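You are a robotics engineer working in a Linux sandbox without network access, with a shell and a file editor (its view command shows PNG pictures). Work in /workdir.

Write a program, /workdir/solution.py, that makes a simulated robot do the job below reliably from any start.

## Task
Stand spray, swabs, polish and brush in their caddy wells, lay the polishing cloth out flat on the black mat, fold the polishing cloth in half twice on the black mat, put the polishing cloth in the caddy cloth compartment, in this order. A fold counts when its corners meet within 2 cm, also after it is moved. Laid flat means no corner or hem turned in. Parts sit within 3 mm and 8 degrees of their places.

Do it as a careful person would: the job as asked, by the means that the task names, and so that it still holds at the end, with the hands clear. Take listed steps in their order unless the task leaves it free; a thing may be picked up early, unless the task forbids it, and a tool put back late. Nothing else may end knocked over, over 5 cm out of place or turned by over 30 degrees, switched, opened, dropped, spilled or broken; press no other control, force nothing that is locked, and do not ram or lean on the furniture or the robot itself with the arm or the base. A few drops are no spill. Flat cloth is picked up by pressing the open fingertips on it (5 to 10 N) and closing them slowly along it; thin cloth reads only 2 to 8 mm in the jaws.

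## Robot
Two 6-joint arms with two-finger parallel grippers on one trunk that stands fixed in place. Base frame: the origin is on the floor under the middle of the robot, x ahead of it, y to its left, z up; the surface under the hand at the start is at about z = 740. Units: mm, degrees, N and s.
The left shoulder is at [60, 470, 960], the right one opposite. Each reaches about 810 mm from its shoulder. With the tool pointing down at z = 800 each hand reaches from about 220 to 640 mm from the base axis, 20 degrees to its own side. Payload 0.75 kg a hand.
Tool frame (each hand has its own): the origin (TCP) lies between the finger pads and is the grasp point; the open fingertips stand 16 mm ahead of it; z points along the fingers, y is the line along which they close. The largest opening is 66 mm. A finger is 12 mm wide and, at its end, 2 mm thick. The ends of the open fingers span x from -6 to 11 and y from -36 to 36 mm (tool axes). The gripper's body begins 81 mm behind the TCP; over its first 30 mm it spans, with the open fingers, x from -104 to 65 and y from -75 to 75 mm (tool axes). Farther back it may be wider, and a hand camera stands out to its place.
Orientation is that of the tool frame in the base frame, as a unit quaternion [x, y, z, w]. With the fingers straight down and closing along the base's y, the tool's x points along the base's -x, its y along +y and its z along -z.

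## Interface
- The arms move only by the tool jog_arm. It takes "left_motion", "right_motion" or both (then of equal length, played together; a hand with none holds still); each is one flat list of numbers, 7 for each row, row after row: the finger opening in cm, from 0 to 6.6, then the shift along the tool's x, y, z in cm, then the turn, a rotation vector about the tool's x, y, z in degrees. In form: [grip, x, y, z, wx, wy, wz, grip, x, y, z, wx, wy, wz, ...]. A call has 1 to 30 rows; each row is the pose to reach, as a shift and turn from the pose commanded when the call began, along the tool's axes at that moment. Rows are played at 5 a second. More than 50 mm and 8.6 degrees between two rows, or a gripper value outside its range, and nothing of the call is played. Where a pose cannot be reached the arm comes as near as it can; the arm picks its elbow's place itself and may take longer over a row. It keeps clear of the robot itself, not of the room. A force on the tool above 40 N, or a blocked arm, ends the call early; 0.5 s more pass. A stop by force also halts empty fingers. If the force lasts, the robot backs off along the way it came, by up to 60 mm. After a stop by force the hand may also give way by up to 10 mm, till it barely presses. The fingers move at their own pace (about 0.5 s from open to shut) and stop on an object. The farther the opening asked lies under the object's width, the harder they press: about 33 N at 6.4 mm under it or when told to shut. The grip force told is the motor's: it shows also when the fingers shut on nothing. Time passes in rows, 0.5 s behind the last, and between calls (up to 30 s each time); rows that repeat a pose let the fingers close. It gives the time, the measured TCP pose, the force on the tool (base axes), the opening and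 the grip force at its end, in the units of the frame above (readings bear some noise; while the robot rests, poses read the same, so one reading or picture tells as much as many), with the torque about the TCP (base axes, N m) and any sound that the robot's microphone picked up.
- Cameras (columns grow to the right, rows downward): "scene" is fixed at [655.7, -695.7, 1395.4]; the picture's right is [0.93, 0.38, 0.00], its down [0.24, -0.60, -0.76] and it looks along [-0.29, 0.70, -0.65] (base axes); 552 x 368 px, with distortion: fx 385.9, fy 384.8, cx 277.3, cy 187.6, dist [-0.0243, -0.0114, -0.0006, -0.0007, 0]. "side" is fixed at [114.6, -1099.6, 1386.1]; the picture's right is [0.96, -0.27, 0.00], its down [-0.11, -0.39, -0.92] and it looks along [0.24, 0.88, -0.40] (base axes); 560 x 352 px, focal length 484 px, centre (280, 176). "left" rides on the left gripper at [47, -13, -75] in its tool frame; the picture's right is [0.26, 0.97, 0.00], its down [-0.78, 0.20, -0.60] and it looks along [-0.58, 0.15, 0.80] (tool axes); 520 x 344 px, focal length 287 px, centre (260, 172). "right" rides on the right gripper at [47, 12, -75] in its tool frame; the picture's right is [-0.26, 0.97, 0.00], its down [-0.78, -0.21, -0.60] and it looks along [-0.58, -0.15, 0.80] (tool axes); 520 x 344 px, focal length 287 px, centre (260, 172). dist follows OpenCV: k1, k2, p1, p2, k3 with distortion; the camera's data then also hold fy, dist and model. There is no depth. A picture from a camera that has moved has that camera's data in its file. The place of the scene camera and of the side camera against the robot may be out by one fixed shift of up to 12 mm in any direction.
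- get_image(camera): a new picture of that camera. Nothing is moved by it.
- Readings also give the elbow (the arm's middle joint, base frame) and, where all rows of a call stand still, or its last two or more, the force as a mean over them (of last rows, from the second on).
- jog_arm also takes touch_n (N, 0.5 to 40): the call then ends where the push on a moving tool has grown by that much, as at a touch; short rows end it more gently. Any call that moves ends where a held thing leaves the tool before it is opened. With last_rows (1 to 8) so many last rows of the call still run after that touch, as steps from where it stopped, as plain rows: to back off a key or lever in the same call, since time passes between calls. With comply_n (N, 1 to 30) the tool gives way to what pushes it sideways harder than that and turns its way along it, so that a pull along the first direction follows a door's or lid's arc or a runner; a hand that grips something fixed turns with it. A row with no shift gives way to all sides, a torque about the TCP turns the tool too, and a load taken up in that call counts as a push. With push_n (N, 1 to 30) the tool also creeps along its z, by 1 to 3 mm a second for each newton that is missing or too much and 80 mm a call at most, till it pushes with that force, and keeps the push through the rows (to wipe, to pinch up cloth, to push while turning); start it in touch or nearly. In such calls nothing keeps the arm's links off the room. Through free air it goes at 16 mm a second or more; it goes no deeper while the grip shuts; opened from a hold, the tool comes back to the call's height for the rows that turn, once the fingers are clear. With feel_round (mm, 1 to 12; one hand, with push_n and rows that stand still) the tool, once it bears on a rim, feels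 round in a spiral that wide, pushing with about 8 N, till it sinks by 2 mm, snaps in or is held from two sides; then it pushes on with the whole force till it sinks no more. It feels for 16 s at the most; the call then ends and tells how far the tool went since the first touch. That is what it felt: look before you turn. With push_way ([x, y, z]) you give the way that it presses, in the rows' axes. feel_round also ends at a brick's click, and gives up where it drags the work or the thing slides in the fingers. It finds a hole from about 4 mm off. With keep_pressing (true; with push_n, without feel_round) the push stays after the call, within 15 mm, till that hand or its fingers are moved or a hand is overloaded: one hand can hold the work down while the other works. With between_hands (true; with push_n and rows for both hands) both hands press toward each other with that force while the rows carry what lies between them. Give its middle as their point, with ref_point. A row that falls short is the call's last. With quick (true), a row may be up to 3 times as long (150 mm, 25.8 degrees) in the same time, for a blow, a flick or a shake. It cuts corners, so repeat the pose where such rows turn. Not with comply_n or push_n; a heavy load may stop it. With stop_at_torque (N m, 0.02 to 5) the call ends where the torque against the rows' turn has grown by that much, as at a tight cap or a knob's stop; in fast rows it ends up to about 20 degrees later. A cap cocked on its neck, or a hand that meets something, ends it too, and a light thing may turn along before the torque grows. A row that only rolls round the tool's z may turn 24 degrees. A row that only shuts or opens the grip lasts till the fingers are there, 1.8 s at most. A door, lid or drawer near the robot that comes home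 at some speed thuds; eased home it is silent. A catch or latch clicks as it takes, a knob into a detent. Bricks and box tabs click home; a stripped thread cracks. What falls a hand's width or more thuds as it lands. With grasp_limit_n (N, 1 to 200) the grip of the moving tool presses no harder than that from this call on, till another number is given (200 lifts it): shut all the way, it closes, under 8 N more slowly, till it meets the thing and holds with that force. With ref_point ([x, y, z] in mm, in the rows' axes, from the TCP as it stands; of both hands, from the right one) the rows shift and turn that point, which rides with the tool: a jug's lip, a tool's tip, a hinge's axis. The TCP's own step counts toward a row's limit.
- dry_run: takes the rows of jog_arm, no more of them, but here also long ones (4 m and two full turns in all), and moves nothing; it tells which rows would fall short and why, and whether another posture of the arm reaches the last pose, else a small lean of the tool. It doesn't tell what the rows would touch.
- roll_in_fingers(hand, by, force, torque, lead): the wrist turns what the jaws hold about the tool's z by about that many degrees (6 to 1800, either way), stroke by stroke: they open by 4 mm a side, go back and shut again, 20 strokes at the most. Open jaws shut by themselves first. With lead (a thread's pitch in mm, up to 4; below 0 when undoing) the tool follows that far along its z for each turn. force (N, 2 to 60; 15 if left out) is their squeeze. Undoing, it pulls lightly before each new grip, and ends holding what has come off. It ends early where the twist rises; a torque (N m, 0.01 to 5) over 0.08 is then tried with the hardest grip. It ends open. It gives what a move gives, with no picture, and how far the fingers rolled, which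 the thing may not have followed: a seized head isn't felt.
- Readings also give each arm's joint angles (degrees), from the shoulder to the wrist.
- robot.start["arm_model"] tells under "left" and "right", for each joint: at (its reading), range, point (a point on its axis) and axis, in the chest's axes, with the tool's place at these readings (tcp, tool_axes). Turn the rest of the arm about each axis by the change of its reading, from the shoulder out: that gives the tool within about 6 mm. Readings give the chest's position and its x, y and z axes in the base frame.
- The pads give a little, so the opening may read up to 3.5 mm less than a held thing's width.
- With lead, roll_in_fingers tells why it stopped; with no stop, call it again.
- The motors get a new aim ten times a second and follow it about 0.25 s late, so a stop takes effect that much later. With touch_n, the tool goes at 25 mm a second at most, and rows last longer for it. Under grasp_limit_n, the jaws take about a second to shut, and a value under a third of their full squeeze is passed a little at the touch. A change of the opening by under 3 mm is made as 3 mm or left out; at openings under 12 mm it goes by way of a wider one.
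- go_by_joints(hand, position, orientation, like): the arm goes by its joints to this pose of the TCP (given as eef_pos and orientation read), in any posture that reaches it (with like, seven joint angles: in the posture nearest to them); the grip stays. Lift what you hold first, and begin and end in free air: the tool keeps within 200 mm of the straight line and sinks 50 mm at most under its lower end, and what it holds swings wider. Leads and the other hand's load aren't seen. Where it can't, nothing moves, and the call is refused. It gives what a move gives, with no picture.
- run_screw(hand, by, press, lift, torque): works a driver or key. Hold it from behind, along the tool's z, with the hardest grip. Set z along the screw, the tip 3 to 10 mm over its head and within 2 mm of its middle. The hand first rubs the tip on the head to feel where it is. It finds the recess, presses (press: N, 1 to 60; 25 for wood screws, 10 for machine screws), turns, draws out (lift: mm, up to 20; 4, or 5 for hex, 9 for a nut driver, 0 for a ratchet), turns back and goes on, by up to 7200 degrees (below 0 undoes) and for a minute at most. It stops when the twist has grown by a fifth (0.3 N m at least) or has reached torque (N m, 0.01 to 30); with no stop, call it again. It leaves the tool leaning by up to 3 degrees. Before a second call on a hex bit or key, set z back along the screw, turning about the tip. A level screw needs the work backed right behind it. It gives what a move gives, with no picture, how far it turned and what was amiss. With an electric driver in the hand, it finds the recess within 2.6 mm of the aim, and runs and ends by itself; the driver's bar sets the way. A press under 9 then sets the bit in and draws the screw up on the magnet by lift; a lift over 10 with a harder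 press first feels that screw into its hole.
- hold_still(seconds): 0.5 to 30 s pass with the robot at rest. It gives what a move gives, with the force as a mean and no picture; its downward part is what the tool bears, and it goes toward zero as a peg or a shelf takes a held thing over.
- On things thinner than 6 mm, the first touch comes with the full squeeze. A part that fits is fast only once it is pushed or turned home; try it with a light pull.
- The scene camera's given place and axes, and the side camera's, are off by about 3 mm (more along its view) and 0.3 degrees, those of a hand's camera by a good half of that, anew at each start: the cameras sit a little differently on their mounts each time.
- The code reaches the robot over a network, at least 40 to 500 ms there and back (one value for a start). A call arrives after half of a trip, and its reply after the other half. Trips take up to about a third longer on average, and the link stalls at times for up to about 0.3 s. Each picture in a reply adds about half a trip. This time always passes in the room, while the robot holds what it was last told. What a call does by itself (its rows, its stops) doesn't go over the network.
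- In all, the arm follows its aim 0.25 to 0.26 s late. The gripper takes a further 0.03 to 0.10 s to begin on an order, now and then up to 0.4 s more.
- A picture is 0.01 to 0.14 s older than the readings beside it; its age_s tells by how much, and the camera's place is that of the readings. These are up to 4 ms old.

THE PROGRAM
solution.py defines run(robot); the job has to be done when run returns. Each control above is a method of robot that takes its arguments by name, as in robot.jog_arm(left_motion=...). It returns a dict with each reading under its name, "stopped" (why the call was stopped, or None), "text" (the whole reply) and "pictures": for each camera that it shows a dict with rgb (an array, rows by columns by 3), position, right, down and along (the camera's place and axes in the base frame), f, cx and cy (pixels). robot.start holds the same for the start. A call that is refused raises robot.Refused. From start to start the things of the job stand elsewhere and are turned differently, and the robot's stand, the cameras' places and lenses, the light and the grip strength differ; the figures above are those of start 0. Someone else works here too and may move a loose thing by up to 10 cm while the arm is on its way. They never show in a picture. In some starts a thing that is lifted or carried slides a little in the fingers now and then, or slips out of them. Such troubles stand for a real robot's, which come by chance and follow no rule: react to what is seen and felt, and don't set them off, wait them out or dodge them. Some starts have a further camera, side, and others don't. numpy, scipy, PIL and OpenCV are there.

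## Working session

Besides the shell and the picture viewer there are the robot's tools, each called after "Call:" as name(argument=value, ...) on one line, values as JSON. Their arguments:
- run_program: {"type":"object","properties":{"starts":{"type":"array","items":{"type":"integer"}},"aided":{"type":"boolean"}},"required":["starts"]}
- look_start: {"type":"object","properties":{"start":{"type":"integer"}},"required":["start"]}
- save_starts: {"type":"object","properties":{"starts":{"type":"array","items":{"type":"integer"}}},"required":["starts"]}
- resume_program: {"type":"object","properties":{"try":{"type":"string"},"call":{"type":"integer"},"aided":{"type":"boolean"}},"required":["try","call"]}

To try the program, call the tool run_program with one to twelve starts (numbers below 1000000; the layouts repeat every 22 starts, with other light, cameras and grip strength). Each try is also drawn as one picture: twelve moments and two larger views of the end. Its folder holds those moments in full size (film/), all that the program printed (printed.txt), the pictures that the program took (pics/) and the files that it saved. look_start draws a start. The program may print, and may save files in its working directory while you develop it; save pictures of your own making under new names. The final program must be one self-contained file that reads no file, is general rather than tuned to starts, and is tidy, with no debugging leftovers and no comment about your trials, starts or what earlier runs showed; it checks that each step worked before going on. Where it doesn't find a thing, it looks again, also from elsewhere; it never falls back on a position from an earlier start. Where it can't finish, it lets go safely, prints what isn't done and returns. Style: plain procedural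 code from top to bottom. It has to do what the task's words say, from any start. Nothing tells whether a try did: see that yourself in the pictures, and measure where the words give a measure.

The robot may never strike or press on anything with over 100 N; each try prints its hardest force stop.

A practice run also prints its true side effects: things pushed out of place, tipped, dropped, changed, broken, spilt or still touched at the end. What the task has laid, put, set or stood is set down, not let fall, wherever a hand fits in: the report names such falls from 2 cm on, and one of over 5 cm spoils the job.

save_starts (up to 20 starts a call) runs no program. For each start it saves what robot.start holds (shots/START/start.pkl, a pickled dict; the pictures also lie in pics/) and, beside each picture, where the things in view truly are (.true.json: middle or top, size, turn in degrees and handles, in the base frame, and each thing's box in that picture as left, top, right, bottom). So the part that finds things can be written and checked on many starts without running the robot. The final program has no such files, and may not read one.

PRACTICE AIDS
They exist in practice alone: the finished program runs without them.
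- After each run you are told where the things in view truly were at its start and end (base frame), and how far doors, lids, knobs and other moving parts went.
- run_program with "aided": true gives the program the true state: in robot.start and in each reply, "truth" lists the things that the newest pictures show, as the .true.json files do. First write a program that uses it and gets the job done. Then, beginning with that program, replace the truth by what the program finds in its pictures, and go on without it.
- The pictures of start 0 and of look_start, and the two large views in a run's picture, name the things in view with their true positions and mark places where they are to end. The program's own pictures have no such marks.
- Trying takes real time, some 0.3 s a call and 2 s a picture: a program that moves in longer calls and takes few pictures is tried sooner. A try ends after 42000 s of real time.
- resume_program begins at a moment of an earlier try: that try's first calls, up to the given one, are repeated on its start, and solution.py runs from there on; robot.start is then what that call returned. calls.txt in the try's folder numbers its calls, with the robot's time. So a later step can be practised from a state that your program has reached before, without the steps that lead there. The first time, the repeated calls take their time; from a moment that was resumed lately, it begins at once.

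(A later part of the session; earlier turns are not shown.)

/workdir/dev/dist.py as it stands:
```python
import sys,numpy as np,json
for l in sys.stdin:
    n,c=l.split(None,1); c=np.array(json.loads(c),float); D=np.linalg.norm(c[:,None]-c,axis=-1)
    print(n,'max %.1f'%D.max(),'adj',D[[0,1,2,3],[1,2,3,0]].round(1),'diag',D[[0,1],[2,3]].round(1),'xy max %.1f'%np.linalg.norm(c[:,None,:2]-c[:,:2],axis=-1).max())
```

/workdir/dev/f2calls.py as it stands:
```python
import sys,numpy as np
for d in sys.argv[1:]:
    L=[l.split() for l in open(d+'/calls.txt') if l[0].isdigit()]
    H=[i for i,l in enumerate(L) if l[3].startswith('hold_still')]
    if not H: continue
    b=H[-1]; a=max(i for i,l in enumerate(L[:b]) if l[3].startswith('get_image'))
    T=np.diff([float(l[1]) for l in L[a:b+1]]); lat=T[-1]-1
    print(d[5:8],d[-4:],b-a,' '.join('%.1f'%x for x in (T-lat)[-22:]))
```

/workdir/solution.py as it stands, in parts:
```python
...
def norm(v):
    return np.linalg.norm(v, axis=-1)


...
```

Call:
run_program(starts=[1039,1047,1048,1049,1050,1051,1052,1053,1054,1055,1056,1057])

```text
start 1039: the program ran to its end; ended at 906 s after 612 calls; force stops 0; side effects: none; picture: runs/064_start1039/film.png
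truly, at the start (base frame, mm): spray bottle middle [334.0, 16.0, 791.0], turned 15.0 degrees; swab tube middle [288.0, 275.0, 781.0], turned -70.0 degrees; polish bottle middle [366.0, 105.0, 777.0], turned 125.0 degrees; lens brush middle [316.0, 476.0, 780.0], turned -75.0 degrees; polishing cloth middle [453.0, -148.0, 754.0], its own corners [[407.0, -35.0, 741.0], [458.0, -112.0, 741.0], [595.0, -231.0, 741.0], [347.0, -209.0, 741.0]], 36% lying open; black mat top [413.0, -41.0, 740.0], turned -92.0 degrees; caddy cloth compartment top [422.0, 264.0, 744.0], turned -92.0 degrees; disc care caddy middle [423.0, 304.0, 753.0], turned -92.0 degrees
truly, at the end (base frame, mm): spray bottle middle [501.0, 402.0, 795.0], turned 74.0 degrees; swab tube middle [450.0, 403.0, 785.0], turned -35.0 degrees; polish bottle middle [403.0, 404.0, 781.0], turned 173.0 degrees; lens brush middle [358.0, 406.0, 784.0], turned -77.0 degrees; polishing cloth middle [435.0, 268.0, 748.0], its own corners [[377.0, 185.0, 745.0], [377.0, 189.0, 752.0], [373.0, 188.0, 750.0], [373.0, 187.0, 747.0]], 26% lying open; black mat top [413.0, -41.0, 740.0], turned -92.0 degrees; caddy cloth compartment top [422.0, 264.0, 744.0], turned -92.0 degrees; disc care caddy middle [423.0, 304.0, 753.0], turned -92.0 degrees

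start 1047: the program ran to its end; ended at 989 s after 757 calls; force stops 0; side effects: none; picture: runs/064_start1047/film.png
truly, at the start (base frame, mm): spray bottle middle [346.0, 42.0, 791.0], turned -160.0 degrees; swab tube middle [274.0, 399.0, 781.0], turned 40.0 degrees; polish bottle middle [273.0, 318.0, 777.0], turned -141.0 degrees; lens brush middle [314.0, 243.0, 780.0], turned -124.0 degrees; polishing cloth middle [583.0, -101.0, 754.0], its own corners [[564.0, 12.0, 741.0], [594.0, -72.0, 741.0], [689.0, -222.0, 741.0], [468.0, -111.0, 741.0]], 36% lying open; black mat top [480.0, -78.0, 740.0], turned -90.0 degrees; caddy cloth compartment top [482.0, 227.0, 744.0], turned -90.0 degrees; disc care caddy middle [482.0, 267.0, 753.0], turned -90.0 degrees
truly, at the end (base frame, mm): spray bottle middle [557.0, 365.0, 795.0], turned -105.0 degrees; swab tube middle [508.0, 366.0, 785.0], turned 51.0 degrees; polish bottle middle [459.0, 366.0, 781.0], turned -105.0 degrees; lens brush middle [414.0, 367.0, 784.0], turned -80.0 degrees; polishing cloth middle [494.0, 226.0, 751.0], its own corners [[439.0, 146.0, 747.0], [425.0, 158.0, 748.0], [418.0, 164.0, 747.0], [422.0, 161.0, 745.0]], 25% lying open; black mat top [480.0, -78.0, 740.0], turned -90.0 degrees; caddy cloth compartment top [482.0, 227.0, 744.0], turned -90.0 degrees; disc care caddy middle [482.0, 266.0, 753.0], turned -90.0 degrees
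Not done: polishing cloth (its corners do not meet in the compartment)

start 1048: the program ran to its end; ended at 950 s after 648 calls; force stops 0; side effects: none; picture: runs/064_start1048/film.png
truly, at the start (base frame, mm): spray bottle middle [458.0, 37.0, 791.0], turned -168.0 degrees; swab tube middle [355.0, 422.0, 781.0], turned -36.0 degrees; polish bottle middle [343.0, 216.0, 777.0], turned -129.0 degrees; lens brush middle [317.0, 331.0, 780.0], turned -63.0 degrees; polishing cloth middle [592.0, -88.0, 756.0], its own corners [[531.0, 4.0, 741.0], [587.0, -75.0, 741.0], [705.0, -201.0, 741.0], [523.0, -101.0, 741.0]], 32% lying open; black mat top [483.0, -109.0, 740.0], turned -93.0 degrees; caddy cloth compartment top [501.0, 196.0, 744.0], turned -93.0 degrees; disc care caddy middle [503.0, 235.0, 753.0], turned -93.0 degrees
truly, at the end (base frame, mm): spray bottle middle [583.0, 331.0, 795.0], turned -124.0 degrees; swab tube middle [534.0, 333.0, 785.0], turned -32.0 degrees; polish bottle middle [486.0, 336.0, 781.0], turned -91.0 degrees; lens brush middle [441.0, 338.0, 784.0], turned -37.0 degrees; polishing cloth middle [513.0, 203.0, 750.0], its own corners [[449.0, 131.0, 747.0], [447.0, 133.0, 751.0], [440.0, 135.0, 748.0], [446.0, 133.0, 747.0]], 25% lying open; black mat top [483.0, -109.0, 740.0], turned -93.0 degrees; caddy cloth compartment top [501.0, 196.0, 744.0], turned -93.0 degrees; disc care caddy middle [504.0, 235.0, 753.0], turned -93.0 degrees

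start 1049: the program ran to its end; ended at 847 s after 602 calls; force stops 0; side effects: none; picture: runs/064_start1049/film.png
truly, at the start (base frame, mm): spray bottle middle [325.0, 218.0, 791.0], turned 66.0 degrees; swab tube middle [335.0, 2.0, 781.0], turned 157.0 degrees; polish bottle middle [280.0, 367.0, 777.0], turned -107.0 degrees; lens brush middle [316.0, 268.0, 780.0], turned -74.0 degrees; polishing cloth middle [505.0, -55.0, 755.0], its own corners [[452.0, 45.0, 741.0], [514.0, -38.0, 741.0], [636.0, -148.0, 741.0], [403.0, -117.0, 741.0]], 33% lying open; black mat top [483.0, -83.0, 740.0], turned -90.0 degrees; caddy cloth compartment top [485.0, 222.0, 744.0], turned -90.0 degrees; disc care caddy middle [485.0, 262.0, 753.0], turned -90.0 degrees
truly, at the end (base frame, mm): spray bottle middle [560.0, 361.0, 795.0], turned 139.0 degrees; swab tube middle [511.0, 361.0, 785.0], turned -144.0 degrees; polish bottle middle [463.0, 362.0, 781.0], turned -81.0 degrees; lens brush middle [418.0, 362.0, 784.0], turned -35.0 degrees; polishing cloth middle [488.0, 238.0, 748.0], its own corners [[422.0, 165.0, 747.0], [420.0, 167.0, 751.0], [417.0, 168.0, 749.0], [419.0, 166.0, 748.0]], 26% lying open; black mat top [483.0, -83.0, 740.0], turned -90.0 degrees; caddy cloth compartment top [485.0, 222.0, 744.0], turned -91.0 degrees; disc care caddy middle [486.0, 262.0, 753.0], turned -91.0 degrees

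start 1050: the program ran to its end; ended at 1417 s after 827 calls; force stops 0; side effects: none; picture: runs/064_start1050/film.png
truly, at the start (base frame, mm): spray bottle middle [330.0, 233.0, 791.0], turned 69.0 degrees; swab tube middle [329.0, 68.0, 781.0], turned -58.0 degrees; polish bottle middle [317.0, 324.0, 777.0], turned 139.0 degrees; lens brush middle [268.0, 302.0, 780.0], turned -93.0 degrees; polishing cloth middle [500.0, -26.0, 756.0], its own corners [[456.0, 73.0, 741.0], [500.0, -6.0, 741.0], [612.0, -134.0, 741.0], [393.0, -34.0, 741.0]], 33% lying open; black mat top [504.0, -48.0, 740.0], turned -87.0 degrees; caddy cloth compartment top [487.0, 257.0, 744.0], turned -87.0 degrees; disc care caddy middle [485.0, 297.0, 753.0], turned -87.0 degrees
truly, at the end (base frame, mm): spray bottle middle [553.0, 400.0, 795.0], turned 114.0 degrees; swab tube middle [504.0, 397.0, 785.0], turned 2.0 degrees; polish bottle middle [455.0, 395.0, 781.0], turned 127.0 degrees; lens brush middle [410.0, 392.0, 784.0], turned -52.0 degrees; polishing cloth middle [490.0, 262.0, 749.0], its own corners [[439.0, 177.0, 748.0], [430.0, 182.0, 752.0], [428.0, 183.0, 750.0], [427.0, 190.0, 745.0]], 26% lying open; black mat top [504.0, -48.0, 740.0], turned -87.0 degrees; caddy cloth compartment top [487.0, 257.0, 744.0], turned -87.0 degrees; disc care caddy middle [485.0, 296.0, 753.0], turned -87.0 degrees

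start 1051: the program ran to its end; ended at 1007 s after 646 calls; force stops 0; side effects: none; picture: runs/064_start1051/film.png
truly, at the start (base frame, mm): spray bottle middle [335.0, 394.0, 791.0], turned -92.0 degrees; swab tube middle [291.0, 144.0, 781.0], turned 20.0 degrees; polish bottle middle [377.0, 21.0, 777.0], turned -98.0 degrees; lens brush middle [301.0, 232.0, 780.0], turned -96.0 degrees; polishing cloth middle [498.0, -131.0, 754.0], its own corners [[500.0, -20.0, 741.0], [517.0, -117.0, 741.0], [577.0, -278.0, 741.0], [370.0, -124.0, 741.0]], 38% lying open; black mat top [475.0, -112.0, 740.0], turned -93.0 degrees; caddy cloth compartment top [493.0, 193.0, 744.0], turned -93.0 degrees; disc care caddy middle [496.0, 232.0, 753.0], turned -93.0 degrees
truly, at the end (base frame, mm): spray bottle middle [576.0, 327.0, 795.0], turned -81.0 degrees; swab tube middle [526.0, 330.0, 785.0], turned 71.0 degrees; polish bottle middle [478.0, 333.0, 781.0], turned -49.0 degrees; lens brush middle [434.0, 336.0, 784.0], turned -58.0 degrees; polishing cloth middle [498.0, 201.0, 750.0], its own corners [[429.0, 133.0, 746.0], [427.0, 135.0, 750.0], [424.0, 137.0, 749.0], [425.0, 135.0, 746.0]], 25% lying open; black mat top [475.0, -112.0, 740.0], turned -93.0 degrees; caddy cloth compartment top [494.0, 193.0, 744.0], turned -94.0 degrees; disc care caddy middle [496.0, 232.0, 753.0], turned -94.0 degrees

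start 1052: the program ran to its end; ended at 900 s after 635 calls; force stops 0; side effects: none; picture: runs/064_start1052/film.png
truly, at the start (base frame, mm): spray bottle middle [337.0, 455.0, 791.0], turned 153.0 degrees; swab tube middle [315.0, 227.0, 781.0], turned 14.0 degrees; polish bottle middle [321.0, -3.0, 777.0], turned -7.0 degrees; lens brush middle [319.0, 308.0, 780.0], turned -78.0 degrees; polishing cloth middle [571.0, -34.0, 754.0], its own corners [[547.0, 79.0, 741.0], [579.0, -8.0, 741.0], [673.0, -156.0, 741.0], [459.0, -45.0, 744.0]], 36% lying open; black mat top [486.0, -63.0, 740.0], turned -90.0 degrees; caddy cloth compartment top [488.0, 243.0, 744.0], turned -90.0 degrees; disc care caddy middle [488.0, 282.0, 753.0], turned -90.0 degrees
truly, at the end (base frame, mm): spray bottle middle [563.0, 381.0, 795.0], turned 154.0 degrees; swab tube middle [515.0, 382.0, 785.0], turned 56.0 degrees; polish bottle middle [466.0, 382.0, 781.0], turned 54.0 degrees; lens brush middle [421.0, 382.0, 784.0], turned -46.0 degrees; polishing cloth middle [491.0, 255.0, 750.0], its own corners [[429.0, 180.0, 746.0], [421.0, 187.0, 748.0], [420.0, 189.0, 746.0], [423.0, 184.0, 746.0]], 25% lying open; black mat top [486.0, -63.0, 740.0], turned -90.0 degrees; caddy cloth compartment top [489.0, 243.0, 744.0], turned -90.0 degrees; disc care caddy middle [489.0, 282.0, 753.0], turned -90.0 degrees

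start 1053: the program ran to its end; ended at 849 s after 621 calls; force stops 0; side effects: none; picture: runs/064_start1053/film.png
truly, at the start (base frame, mm): spray bottle middle [314.0, 316.0, 791.0], turned 150.0 degrees; swab tube middle [447.0, 64.0, 781.0], turned 145.0 degrees; polish bottle middle [337.0, 265.0, 777.0], turned 172.0 degrees; lens brush middle [419.0, 439.0, 780.0], turned -75.0 degrees; polishing cloth middle [475.0, -132.0, 755.0], its own corners [[468.0, -16.0, 741.0], [494.0, -99.0, 741.0], [571.0, -256.0, 741.0], [387.0, -138.0, 741.0]], 35% lying open; black mat top [463.0, -87.0, 740.0], turned -95.0 degrees; caddy cloth compartment top [491.0, 217.0, 744.0], turned -95.0 degrees; disc care caddy middle [494.0, 257.0, 753.0], turned -95.0 degrees
truly, at the end (base frame, mm): spray bottle middle [577.0, 348.0, 795.0], turned -153.0 degrees; swab tube middle [528.0, 354.0, 785.0], turned -175.0 degrees; polish bottle middle [480.0, 358.0, 781.0], turned -154.0 degrees; lens brush middle [436.0, 362.0, 784.0], turned -84.0 degrees; polishing cloth middle [500.0, 222.0, 750.0], its own corners [[432.0, 159.0, 745.0], [431.0, 156.0, 750.0], [429.0, 157.0, 749.0], [430.0, 157.0, 747.0]], 24% lying open; black mat top [463.0, -87.0, 740.0], turned -95.0 degrees; caddy cloth compartment top [491.0, 217.0, 744.0], turned -95.0 degrees; disc care caddy middle [494.0, 257.0, 753.0], turned -95.0 degrees

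start 1054: the program ran to its end; ended at 1062 s after 677 calls; force stops 0; side effects: none; picture: runs/064_start1054/film.png
truly, at the start (base frame, mm): spray bottle middle [323.0, 125.0, 791.0], turned -116.0 degrees; swab tube middle [433.0, 430.0, 781.0], turned 98.0 degrees; polish bottle middle [324.0, 452.0, 777.0], turned -38.0 degrees; lens brush middle [312.0, 247.0, 780.0], turned -62.0 degrees; polishing cloth middle [507.0, -162.0, 754.0], its own corners [[504.0, -54.0, 741.0], [522.0, -134.0, 741.0], [581.0, -305.0, 741.0], [434.0, -156.0, 741.0]], 34% lying open; black mat top [488.0, -94.0, 740.0], turned -92.0 degrees; caddy cloth compartment top [501.0, 211.0, 744.0], turned -92.0 degrees; disc care caddy middle [502.0, 251.0, 753.0], turned -92.0 degrees
truly, at the end (base frame, mm): spray bottle middle [581.0, 347.0, 795.0], turned -64.0 degrees; swab tube middle [531.0, 350.0, 785.0], turned 102.0 degrees; polish bottle middle [484.0, 352.0, 781.0], turned -36.0 degrees; lens brush middle [438.0, 353.0, 784.0], turned -21.0 degrees; polishing cloth middle [509.0, 216.0, 749.0], its own corners [[444.0, 146.0, 747.0], [437.0, 149.0, 754.0], [436.0, 150.0, 752.0], [440.0, 147.0, 750.0]], 26% lying open; black mat top [488.0, -94.0, 740.0], turned -92.0 degrees; caddy cloth compartment top [502.0, 211.0, 744.0], turned -92.0 degrees; disc care caddy middle [503.0, 250.0, 753.0], turned -92.0 degrees

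start 1055: the program ran to its end; ended at 848 s after 618 calls; force stops 0; side effects: none; picture: runs/064_start1055/film.png
truly, at the start (base frame, mm): spray bottle middle [374.0, 444.0, 791.0], turned -152.0 degrees; swab tube middle [468.0, -14.0, 781.0], turned -19.0 degrees; polish bottle middle [309.0, 259.0, 777.0], turned -126.0 degrees; lens brush middle [369.0, 301.0, 780.0], turned -106.0 degrees; polishing cloth middle [503.0, -136.0, 754.0], its own corners [[493.0, -38.0, 741.0], [475.0, -125.0, 741.0], [555.0, -286.0, 741.0], [419.0, -130.0, 741.0]], 32% lying open; black mat top [486.0, -85.0, 740.0], turned -94.0 degrees; caddy cloth compartment top [508.0, 220.0, 744.0], turned -94.0 degrees; disc care caddy middle [511.0, 259.0, 753.0], turned -94.0 degrees
truly, at the end (base frame, mm): spray bottle middle [592.0, 353.0, 795.0], turned -151.0 degrees; swab tube middle [543.0, 357.0, 785.0], turned 29.0 degrees; polish bottle middle [495.0, 361.0, 781.0], turned -126.0 degrees; lens brush middle [450.0, 364.0, 784.0], turned -82.0 degrees; polishing cloth middle [514.0, 226.0, 750.0], its own corners [[444.0, 160.0, 747.0], [439.0, 163.0, 751.0], [436.0, 169.0, 747.0], [438.0, 163.0, 747.0]], 25% lying open; black mat top [486.0, -85.0, 740.0], turned -94.0 degrees; caddy cloth compartment top [508.0, 220.0, 744.0], turned -94.0 degrees; disc care caddy middle [511.0, 259.0, 753.0], turned -94.0 degrees

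start 1056: the program ran to its end; ended at 963 s after 599 calls; force stops 0; side effects: none; picture: runs/064_start1056/film.png
truly, at the start (base frame, mm): spray bottle middle [293.0, 143.0, 791.0], turned 93.0 degrees; swab tube middle [340.0, 249.0, 781.0], turned -36.0 degrees; polish bottle middle [308.0, 427.0, 777.0], turned 44.0 degrees; lens brush middle [363.0, 410.0, 780.0], turned -122.0 degrees; polishing cloth middle [544.0, -66.0, 756.0], its own corners [[564.0, 45.0, 741.0], [556.0, -48.0, 741.0], [621.0, -171.0, 745.0], [433.0, -35.0, 741.0]], 31% lying open; black mat top [479.0, -76.0, 740.0], turned -93.0 degrees; caddy cloth compartment top [495.0, 229.0, 744.0], turned -93.0 degrees; disc care caddy middle [497.0, 269.0, 753.0], turned -93.0 degrees
truly, at the end (base frame, mm): spray bottle middle [577.0, 364.0, 795.0], turned 144.0 degrees; swab tube middle [527.0, 367.0, 785.0], turned 0.0 degrees; polish bottle middle [480.0, 369.0, 781.0], turned 54.0 degrees; lens brush middle [435.0, 371.0, 784.0], turned -104.0 degrees; polishing cloth middle [507.0, 245.0, 748.0], its own corners [[445.0, 171.0, 746.0], [445.0, 170.0, 752.0], [434.0, 173.0, 748.0], [439.0, 172.0, 746.0]], 25% lying open; black mat top [479.0, -76.0, 740.0], turned -93.0 degrees; caddy cloth compartment top [496.0, 229.0, 744.0], turned -93.0 degrees; disc care caddy middle [498.0, 268.0, 753.0], turned -93.0 degrees

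start 1057: the program ran to its end; ended at 910 s after 606 calls; force stops 0; side effects: none; picture: runs/064_start1057/film.png
truly, at the start (base frame, mm): spray bottle middle [348.0, 228.0, 791.0], turned -139.0 degrees; swab tube middle [366.0, 93.0, 781.0], turned 29.0 degrees; polish bottle middle [323.0, 313.0, 777.0], turned 102.0 degrees; lens brush middle [309.0, 403.0, 780.0], turned -59.0 degrees; polishing cloth middle [595.0, -124.0, 753.0], its own corners [[610.0, -9.0, 741.0], [605.0, -108.0, 741.0], [636.0, -265.0, 741.0], [472.0, -119.0, 741.0]], 35% lying open; black mat top [494.0, -73.0, 740.0], turned -94.0 degrees; caddy cloth compartment top [515.0, 232.0, 744.0], turned -94.0 degrees; disc care caddy middle [517.0, 272.0, 753.0], turned -94.0 degrees
truly, at the end (base frame, mm): spray bottle middle [599.0, 365.0, 795.0], turned -105.0 degrees; swab tube middle [548.0, 369.0, 785.0], turned 75.0 degrees; polish bottle middle [502.0, 373.0, 781.0], turned 129.0 degrees; lens brush middle [456.0, 376.0, 784.0], turned -42.0 degrees; polishing cloth middle [524.0, 236.0, 748.0], its own corners [[458.0, 167.0, 745.0], [455.0, 165.0, 751.0], [452.0, 166.0, 748.0], [456.0, 164.0, 747.0]], 26% lying open; black mat top [494.0, -73.0, 740.0], turned -94.0 degrees; caddy cloth compartment top [515.0, 232.0, 744.0], turned -94.0 degrees; disc care caddy middle [518.0, 272.0, 753.0], turned -94.0 degrees
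```

```bash
cd /workdir && python3 dev/dist.py <<'E'
1039 [[377.0, 185.0, 745.0], [377.0, 189.0, 752.0], [373.0, 188.0, 750.0], [373.0, 187.0, 747.0]]
1047 [[439.0, 146.0, 747.0], [425.0, 158.0, 748.0], [418.0, 164.0, 747.0], [422.0, 161.0, 745.0]]
1048 [[449.0, 131.0, 747.0], [447.0, 133.0, 751.0], [440.0, 135.0, 748.0], [446.0, 133.0, 747.0]]
1049 [[422.0, 165.0, 747.0], [420.0, 167.0, 751.0], [417.0, 168.0, 749.0], [419.0, 166.0, 748.0]]
1050 [[439.0, 177.0, 748.0], [430.0, 182.0, 752.0], [428.0, 183.0, 750.0], [427.0, 190.0, 745.0]]
1051 [[429.0, 133.0, 746.0], [427.0, 135.0, 750.0], [424.0, 137.0, 749.0], [425.0, 135.0, 746.0]]
1052 [[429.0, 180.0, 746.0], [421.0, 187.0, 748.0], [420.0, 189.0, 746.0], [423.0, 184.0, 746.0]]
1053 [[432.0, 159.0, 745.0], [431.0, 156.0, 750.0], [429.0, 157.0, 749.0], [430.0, 157.0, 747.0]]
1054 [[444.0, 146.0, 747.0], [437.0, 149.0, 754.0], [436.0, 150.0, 752.0], [440.0, 147.0, 750.0]]
1055 [[444.0, 160.0, 747.0], [439.0, 163.0, 751.0], [436.0, 169.0, 747.0], [438.0, 163.0, 747.0]]
1056 [[445.0, 171.0, 746.0], [445.0, 170.0, 752.0], [434.0, 173.0, 748.0], [439.0, 172.0, 746.0]]
1057 [[458.0, 167.0, 745.0], [455.0, 165.0, 751.0], [452.0, 166.0, 748.0], [456.0, 164.0, 747.0]]
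E
python3 dev/stages.py view/a.png 0 runs/064_start* & python3 dev/stages.py view/b.png 1 runs/064_start*; wait; python3 dev/stages.py view/c.png 3 runs/064_start* & python3 dev/stages.py view/d.png -1 runs/064_start*; wait; for d in runs/064_start*; do echo ${d: -4} $(ls $d/pics | grep scene.png | cut -d_ -f1 | sort -n | tr '\n' ' ') $(cat $d/printed.txt); done
```

```text
1039 max 8.1 adj [8.1 4.6 3.2 4.9] diag [7.1 6.7] xy max 5.0
1047 max 27.7 adj [18.5  9.3  5.4 22.8] diag [27.7  5.2] xy max 27.7
1048 max 9.9 adj [4.9 7.9 6.4 3.6] diag [9.9 4.1] xy max 9.8
1049 max 6.2 adj [4.9 3.7 3.  3.3] diag [6.2 3.3] xy max 5.8
1050 max 17.9 adj [11.   3.   8.7 17.9] diag [12.7 11. ] xy max 17.7
1051 max 7.1 adj [4.9 3.7 3.7 4.5] diag [7.1 4.5] xy max 6.4
1052 max 12.7 adj [10.8  3.   5.8  7.2] diag [12.7  4.1] xy max 12.7
1053 max 5.9 adj [5.9 2.4 2.2 3.5] diag [5.4 3.3] xy max 3.6
1054 max 10.3 adj [10.3  2.4  5.4  5.1] diag [10.2  5.4] xy max 8.9
1055 max 12.0 adj [7.1 7.8 6.3 6.7] diag [12.   4.1] xy max 12.0
1056 max 12.1 adj [ 6.1 12.1  5.5  6.1] diag [11.4  8.7] xy max 11.4
1057 max 7.0 adj [7.  4.4 4.6 4.1] diag [6.8 4.2] xy max 6.1
1039 000 002 233 260 299 346 374 415 465 549 590 624 649
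1047 000 002 233 273 320 349 391 441 518 558 592 617 643 668 693 718 743 768 793 Not done: polishing cloth (its corners do not meet in the compartment)
1048 000 002 239 266 303 352 381 423 475 576 615 649 690
1049 000 002 235 274 323 353 394 445 528 567 601 641
1050 000 002 233 270 318 348 390 442 543 574 657 698 732 757 792 833 873
1051 000 002 233 272 319 347 386 427 477 575 614 648 687
1052 000 002 235 272 321 351 393 444 517 557 591 631 674
1053 000 002 229 256 295 343 372 413 464 546 585 618 658
1054 000 002 234 261 300 349 388 430 481 561 602 636 677 720
1055 000 002 226 254 293 342 371 413 463 544 583 616 655
1056 000 002 230 267 315 355 397 447 525 564 598 639
1057 000 002 234 273 321 360 401 451 531 571 605 646
```

View /workdir/view/a.png

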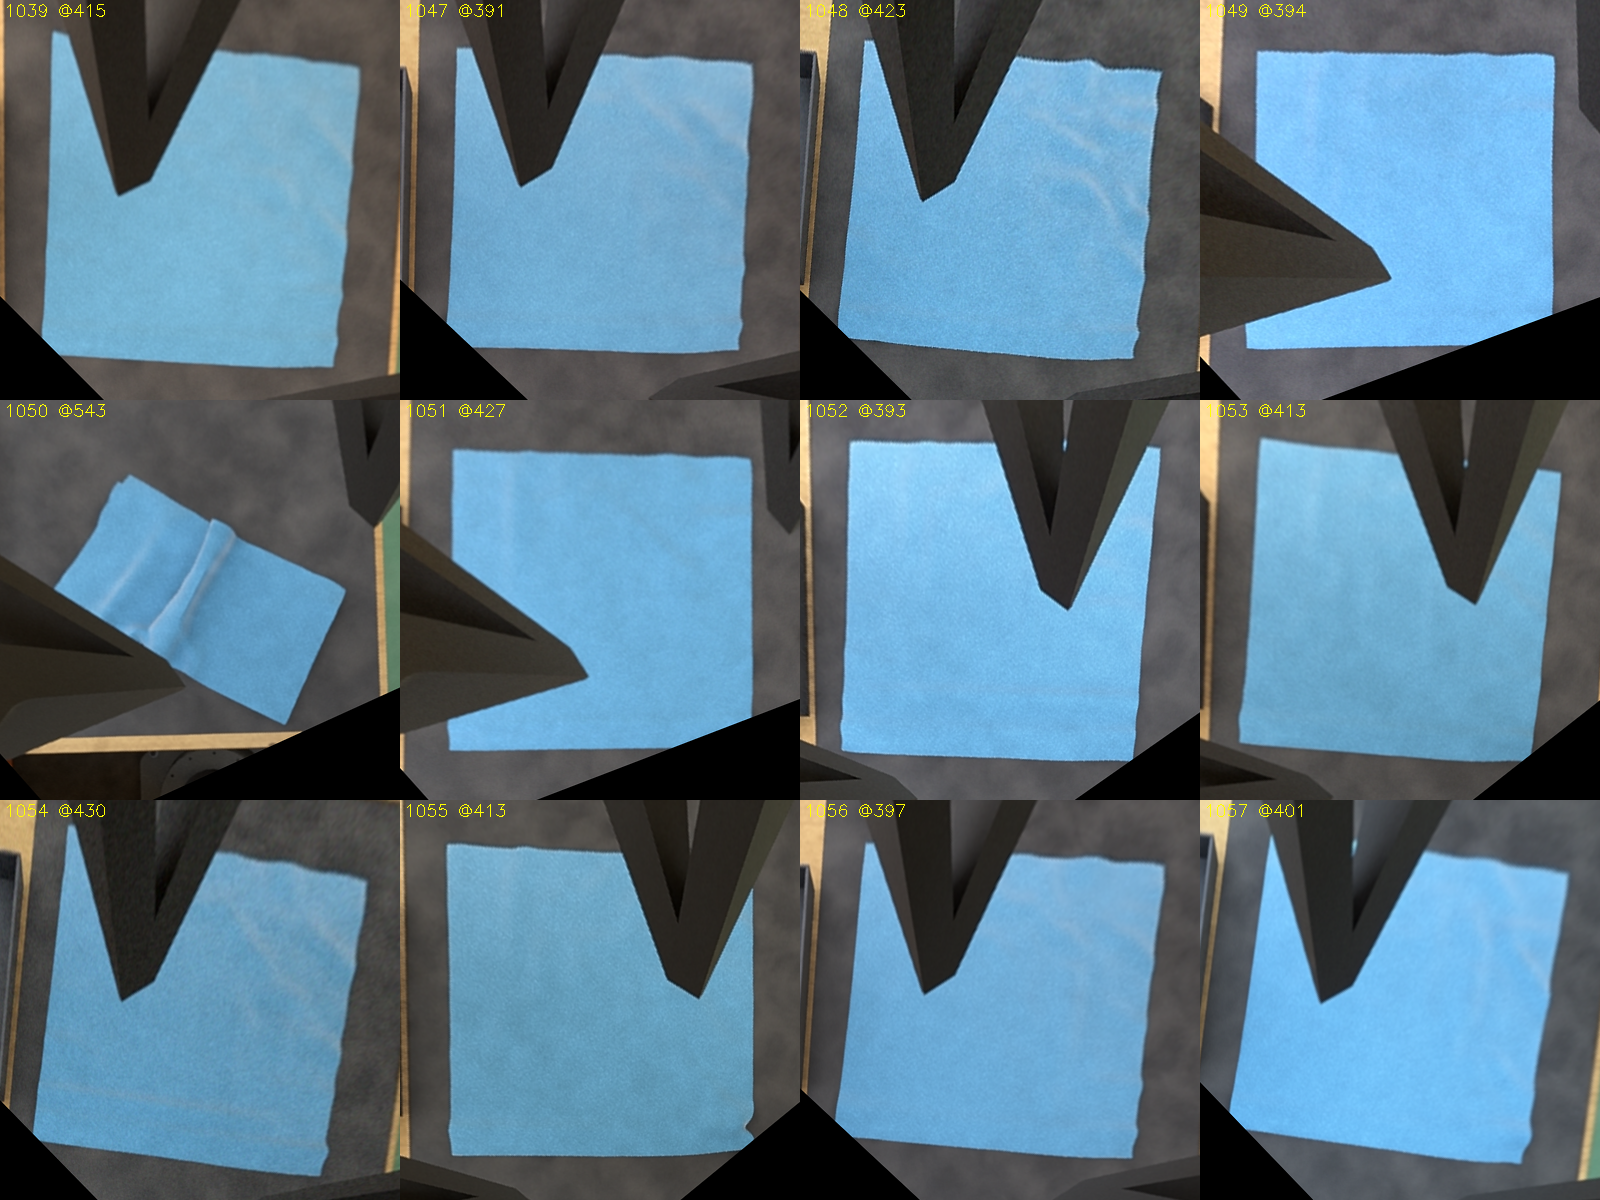

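View /workdir/view/b.png

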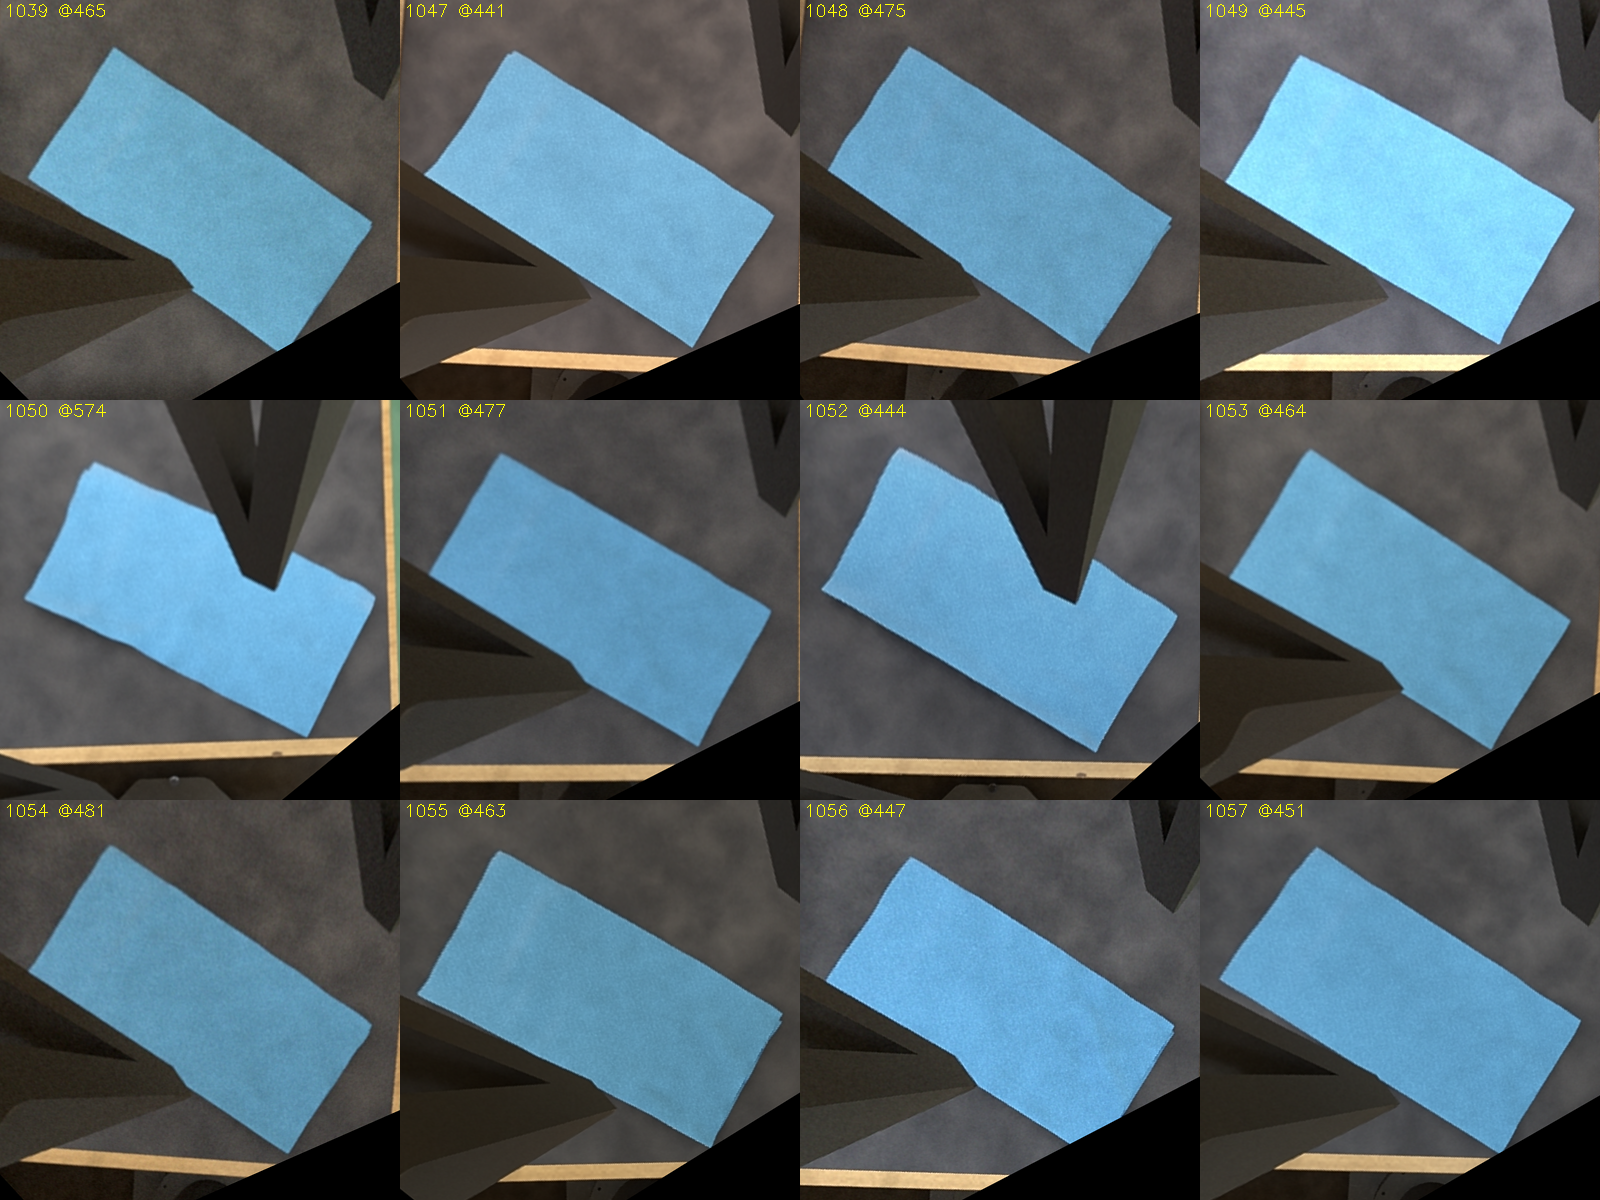

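View /workdir/view/c.png

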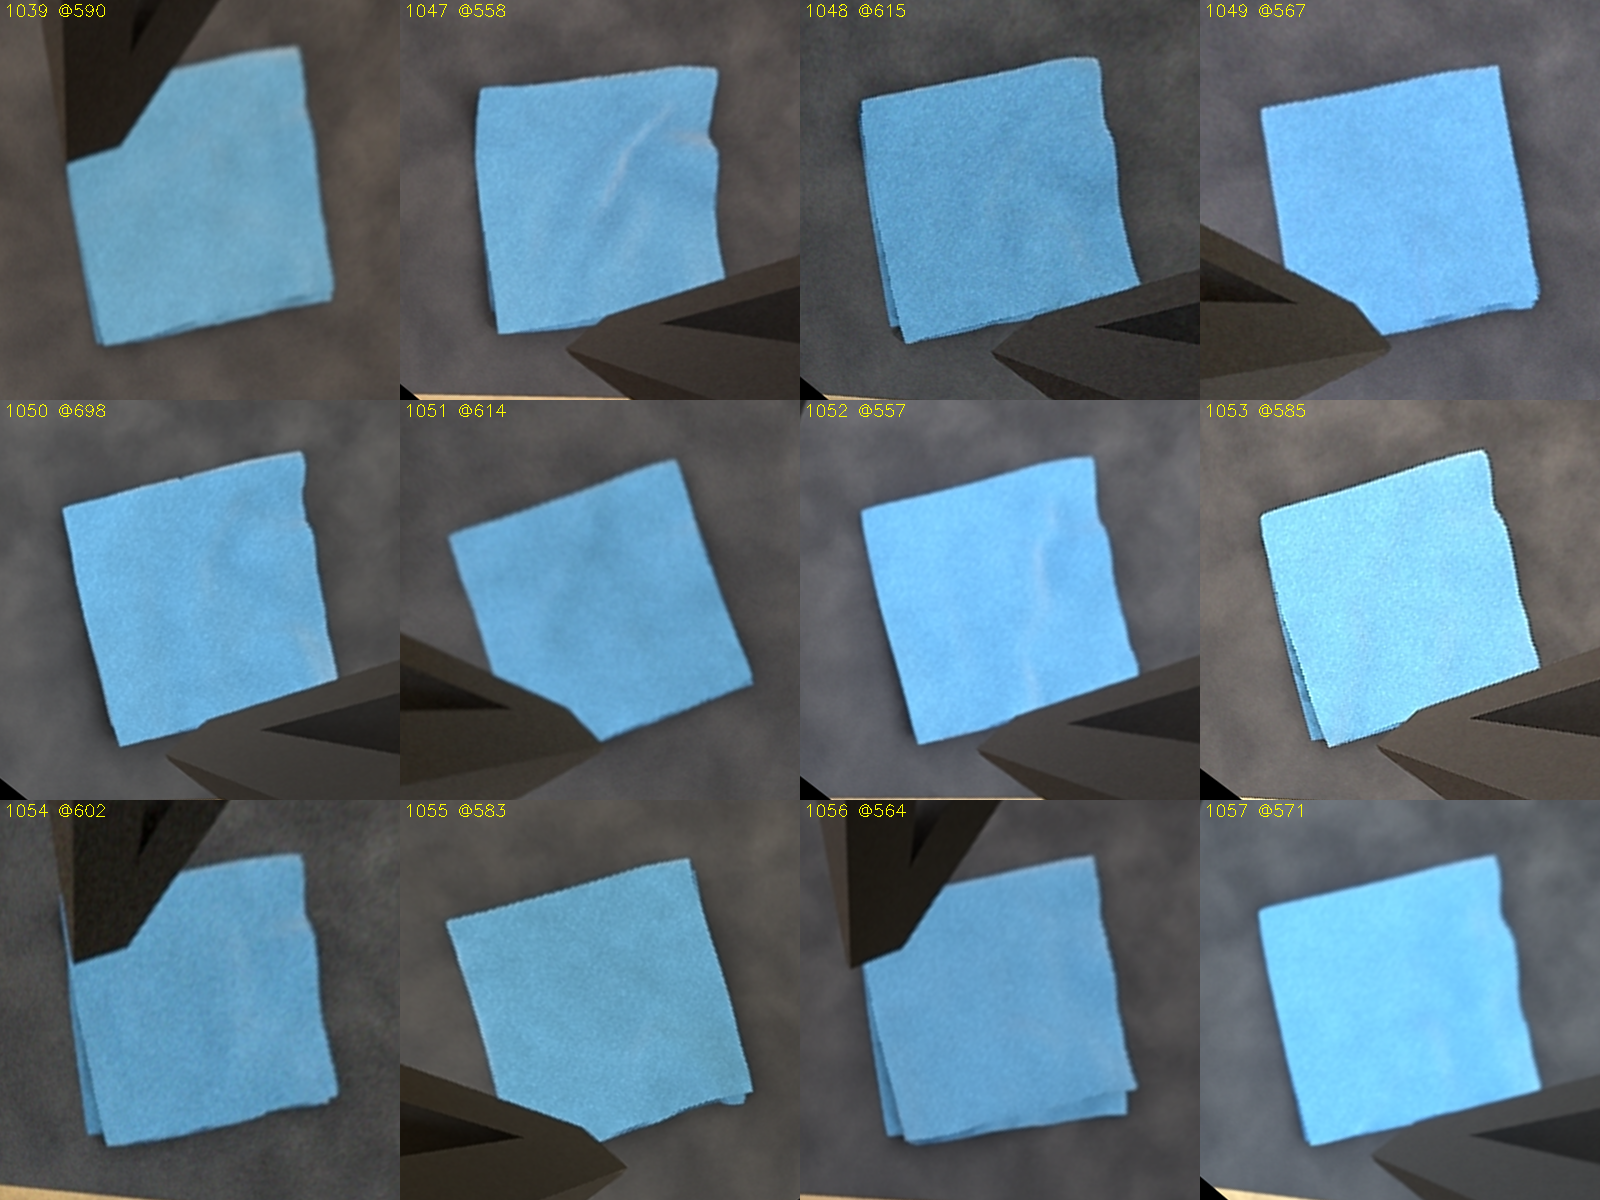

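View /workdir/view/d.png

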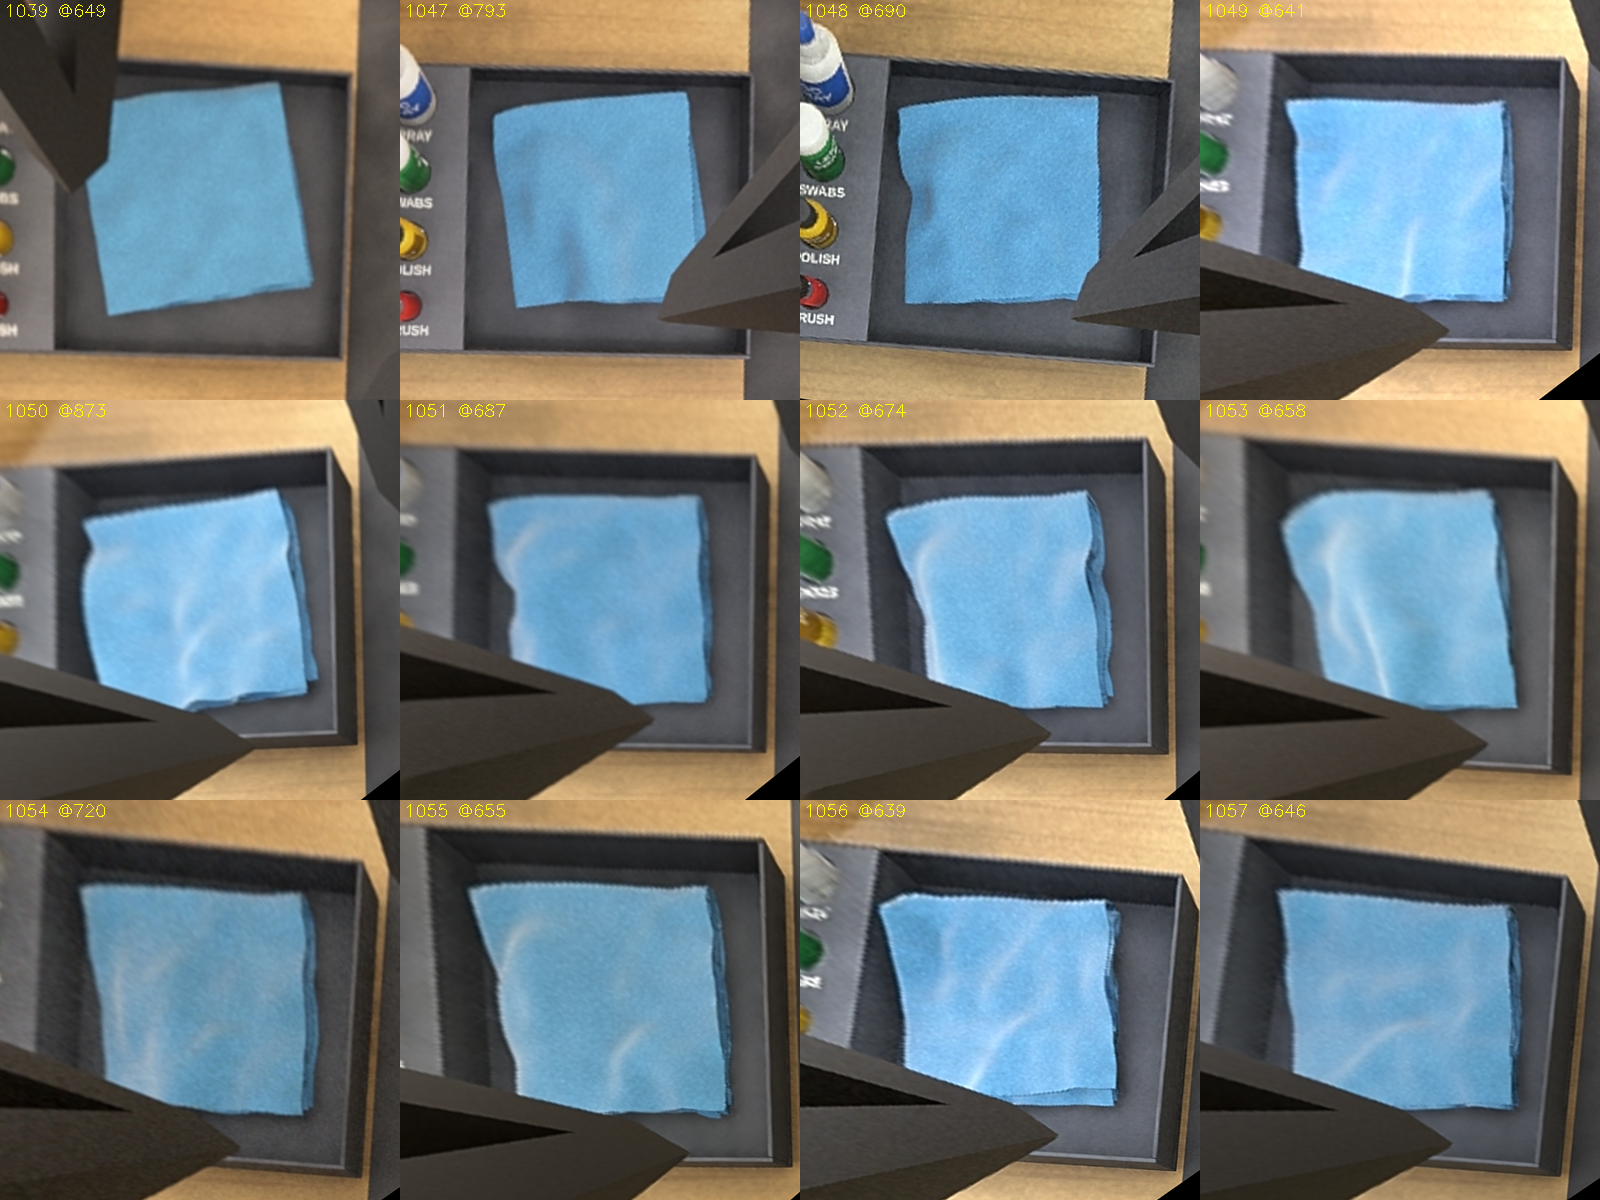

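```bash
cd /workdir && python3 dev/at.py view/x.png 4 420 064_1050:390:190:0 064_1050:390:190:2 064_1055:413:190:1 064_1055:413:190:2 064_1047:518:125:1 064_1047:558:125:1 064_1047:592:140:1 064_1047:793:140:1; python3 - <<'E'
import numpy as np
W=np.array([(73.5,99.4),(23.5,99.4),(-24.3,99.4),(-69.15,99.4)])
R={1039:([501,402,450,403,403,404,358,406],423,304,-92),1047:([557,365,508,366,459,366,414,367],482,266,-90),1048:([583,331,534,333,486,336,441,338],504,235,-93),1049:([560,361,511,361,463,362,418,362],486,262,-91),1050:([553,400,504,397,455,395,410,392],485,296,-87),1051:([576,327,526,330,478,333,434,336],496,232,-94),1052:([563,381,515,382,466,382,421,382],489,282,-90),1053:([577,348,528,354,480,358,436,362],494,257,-95),1054:([581,347,531,350,484,352,438,353],503,250,-92),1055:([592,353,543,357,495,361,450,364],511,259,-94),1056:([577,364,527,367,480,369,435,371],498,268,-93),1057:([599,365,548,369,502,373,456,376],518,272,-94)}
for k,(b,x,y,t) in R.items():
    a=np.radians(t+90); M=np.array([[np.cos(a),-np.sin(a)],[np.sin(a),np.cos(a)]]); print(k,np.linalg.norm(np.reshape(b,(4,2))-(W@M.T+[x,y]),axis=1).round(1))
E
python3 dev/recal2.py 064_1047 518 558 592 617 643 793; python3 dev/f2calls.py runs/064_start*; cmp solution.py runs/064_start1057/solution.py && echo same; grep -n "open(\|pickle\|truth\|print(" solution.py
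```

```text
1039 [1.6 0.5 0.8 0.7]
1047 [1.6 2.6 1.4 2. ]
1048 [0.7 1.3 1.2 0.9]
1049 [1.5 0.2 0.5 0.8]
1050 [0.9 0.9 1.1 0.8]
1051 [1.  0.6 0.7 0.1]
1052 [0.6 2.6 1.4 1.3]
1053 [2.  1.9 1.6 2.2]
1054 [1.1 1.8 2.6 1.4]
1055 [0.7 1.7 1.7 1.5]
1056 [0.7 1.  1.2 0.9]
1057 [1.3 0.6 1.3 0.1]
064_1047 518 0.26 158 153 [7.4 7.8 7.8 3.6] [149. 142. 151. 138.] 2.8 [[435.0, 32.0], [281.0, 4.0], [313.0, -146.0], [464.0, -115.0]]
064_1047 558 0.261 158 154 [7.7 7.3 3.4 5.6] [150. 142. 152. 140.] 3.1 [[441.0, 31.0], [286.0, 12.0], [307.0, -135.0], [461.0, -121.0]]
064_1047 592 0.25 158 151 [ 7.3  1.2 10.2  4.4] [143. 146. 142. 140.] 11.5 [[569.0, 315.0], [419.0, 293.0], [436.0, 144.0], [589.0, 170.0]]
064_1047 617 0.251 159 151 [ 6.9  1.5 11.7  4.9] [143. 145. 142. 140.] 11.8 [[568.0, 315.0], [419.0, 292.0], [434.0, 144.0], [588.0, 169.0]]
064_1047 643 0.251 160 150 [ 7.9  0.6 13.1  4.2] [144. 145. 143. 139.] 14.1 [[568.0, 316.0], [420.0, 292.0], [432.0, 143.0], [588.0, 169.0]]
064_1047 793 0.252 162 152 [ 7.6  0.6 17.2  4.8] [144. 146. 141. 139.] 14.1 [[568.0, 315.0], [421.0, 292.0], [428.0, 143.0], [586.0, 168.0]]
064 1039 47 0.2 0.1 1.9 0.7 0.1 0.1 0.1 0.1 0.1 0.1 1.4 2.1 0.8 0.1 0.1 2.1 1.6 1.5 1.7 3.0 1.3 1.0
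064 1047 39 6.2 0.2 0.2 1.4 1.0 0.2 0.1 0.3 0.2 0.2 1.8 1.4 1.0 0.2 0.1 2.5 0.8 1.4 1.8 3.0 1.2 1.0
064 1048 36 0.7 0.3 1.7 0.2 0.1 1.1 1.1 0.2 0.2 0.1 1.6 1.1 0.9 0.1 0.2 2.0 0.7 1.3 1.8 2.7 1.1 1.0
064 1049 45 0.3 1.9 0.3 0.2 1.5 1.2 0.3 0.3 0.2 0.3 0.3 2.2 2.1 1.1 0.2 2.2 0.9 1.3 1.8 2.9 1.3 1.0
064 1050 39 0.2 0.2 2.1 1.0 0.2 0.3 0.1 0.2 0.2 1.7 1.3 1.0 0.2 0.4 0.2 6.5 1.0 1.3 1.8 2.8 1.2 1.0
064 1051 47 1.9 0.3 0.1 1.5 0.9 0.3 0.2 0.2 0.2 0.2 1.7 1.6 0.8 0.2 0.3 1.9 0.8 1.2 1.8 3.0 1.3 1.0
064 1052 36 0.8 0.2 2.8 0.3 0.2 0.1 1.4 0.9 0.2 3.0 0.4 1.3 0.8 0.2 0.1 2.0 0.7 1.6 1.7 2.8 1.1 1.0
064 1053 44 1.4 0.2 0.2 1.2 1.0 0.3 0.2 0.2 0.2 0.4 1.6 1.2 0.8 0.2 0.2 2.0 0.8 1.4 1.9 3.0 1.2 1.0
064 1054 43 1.8 0.3 0.2 1.2 1.0 0.3 0.2 0.2 0.2 0.2 2.4 1.2 0.8 0.2 0.2 1.9 0.9 1.1 1.8 2.8 1.3 1.0
064 1055 44 0.2 0.2 2.0 0.8 0.2 0.3 0.4 0.1 0.2 2.4 0.4 1.4 0.8 0.2 0.2 1.2 0.8 5.8 1.8 2.8 1.2 1.0
064 1056 41 0.2 0.2 1.2 0.9 0.2 0.1 0.2 0.1 0.2 1.4 1.1 0.8 0.1 0.2 0.1 7.3 0.9 0.9 1.8 3.0 1.1 1.0
064 1057 42 2.0 0.3 0.1 1.3 1.0 0.2 0.3 0.1 0.2 0.2 1.1 1.2 0.9 0.2 0.1 1.7 0.7 1.0 1.7 2.9 1.1 1.0
same
2140:        print(f"Not done: {', '.join(undone)} ({reason})")
```

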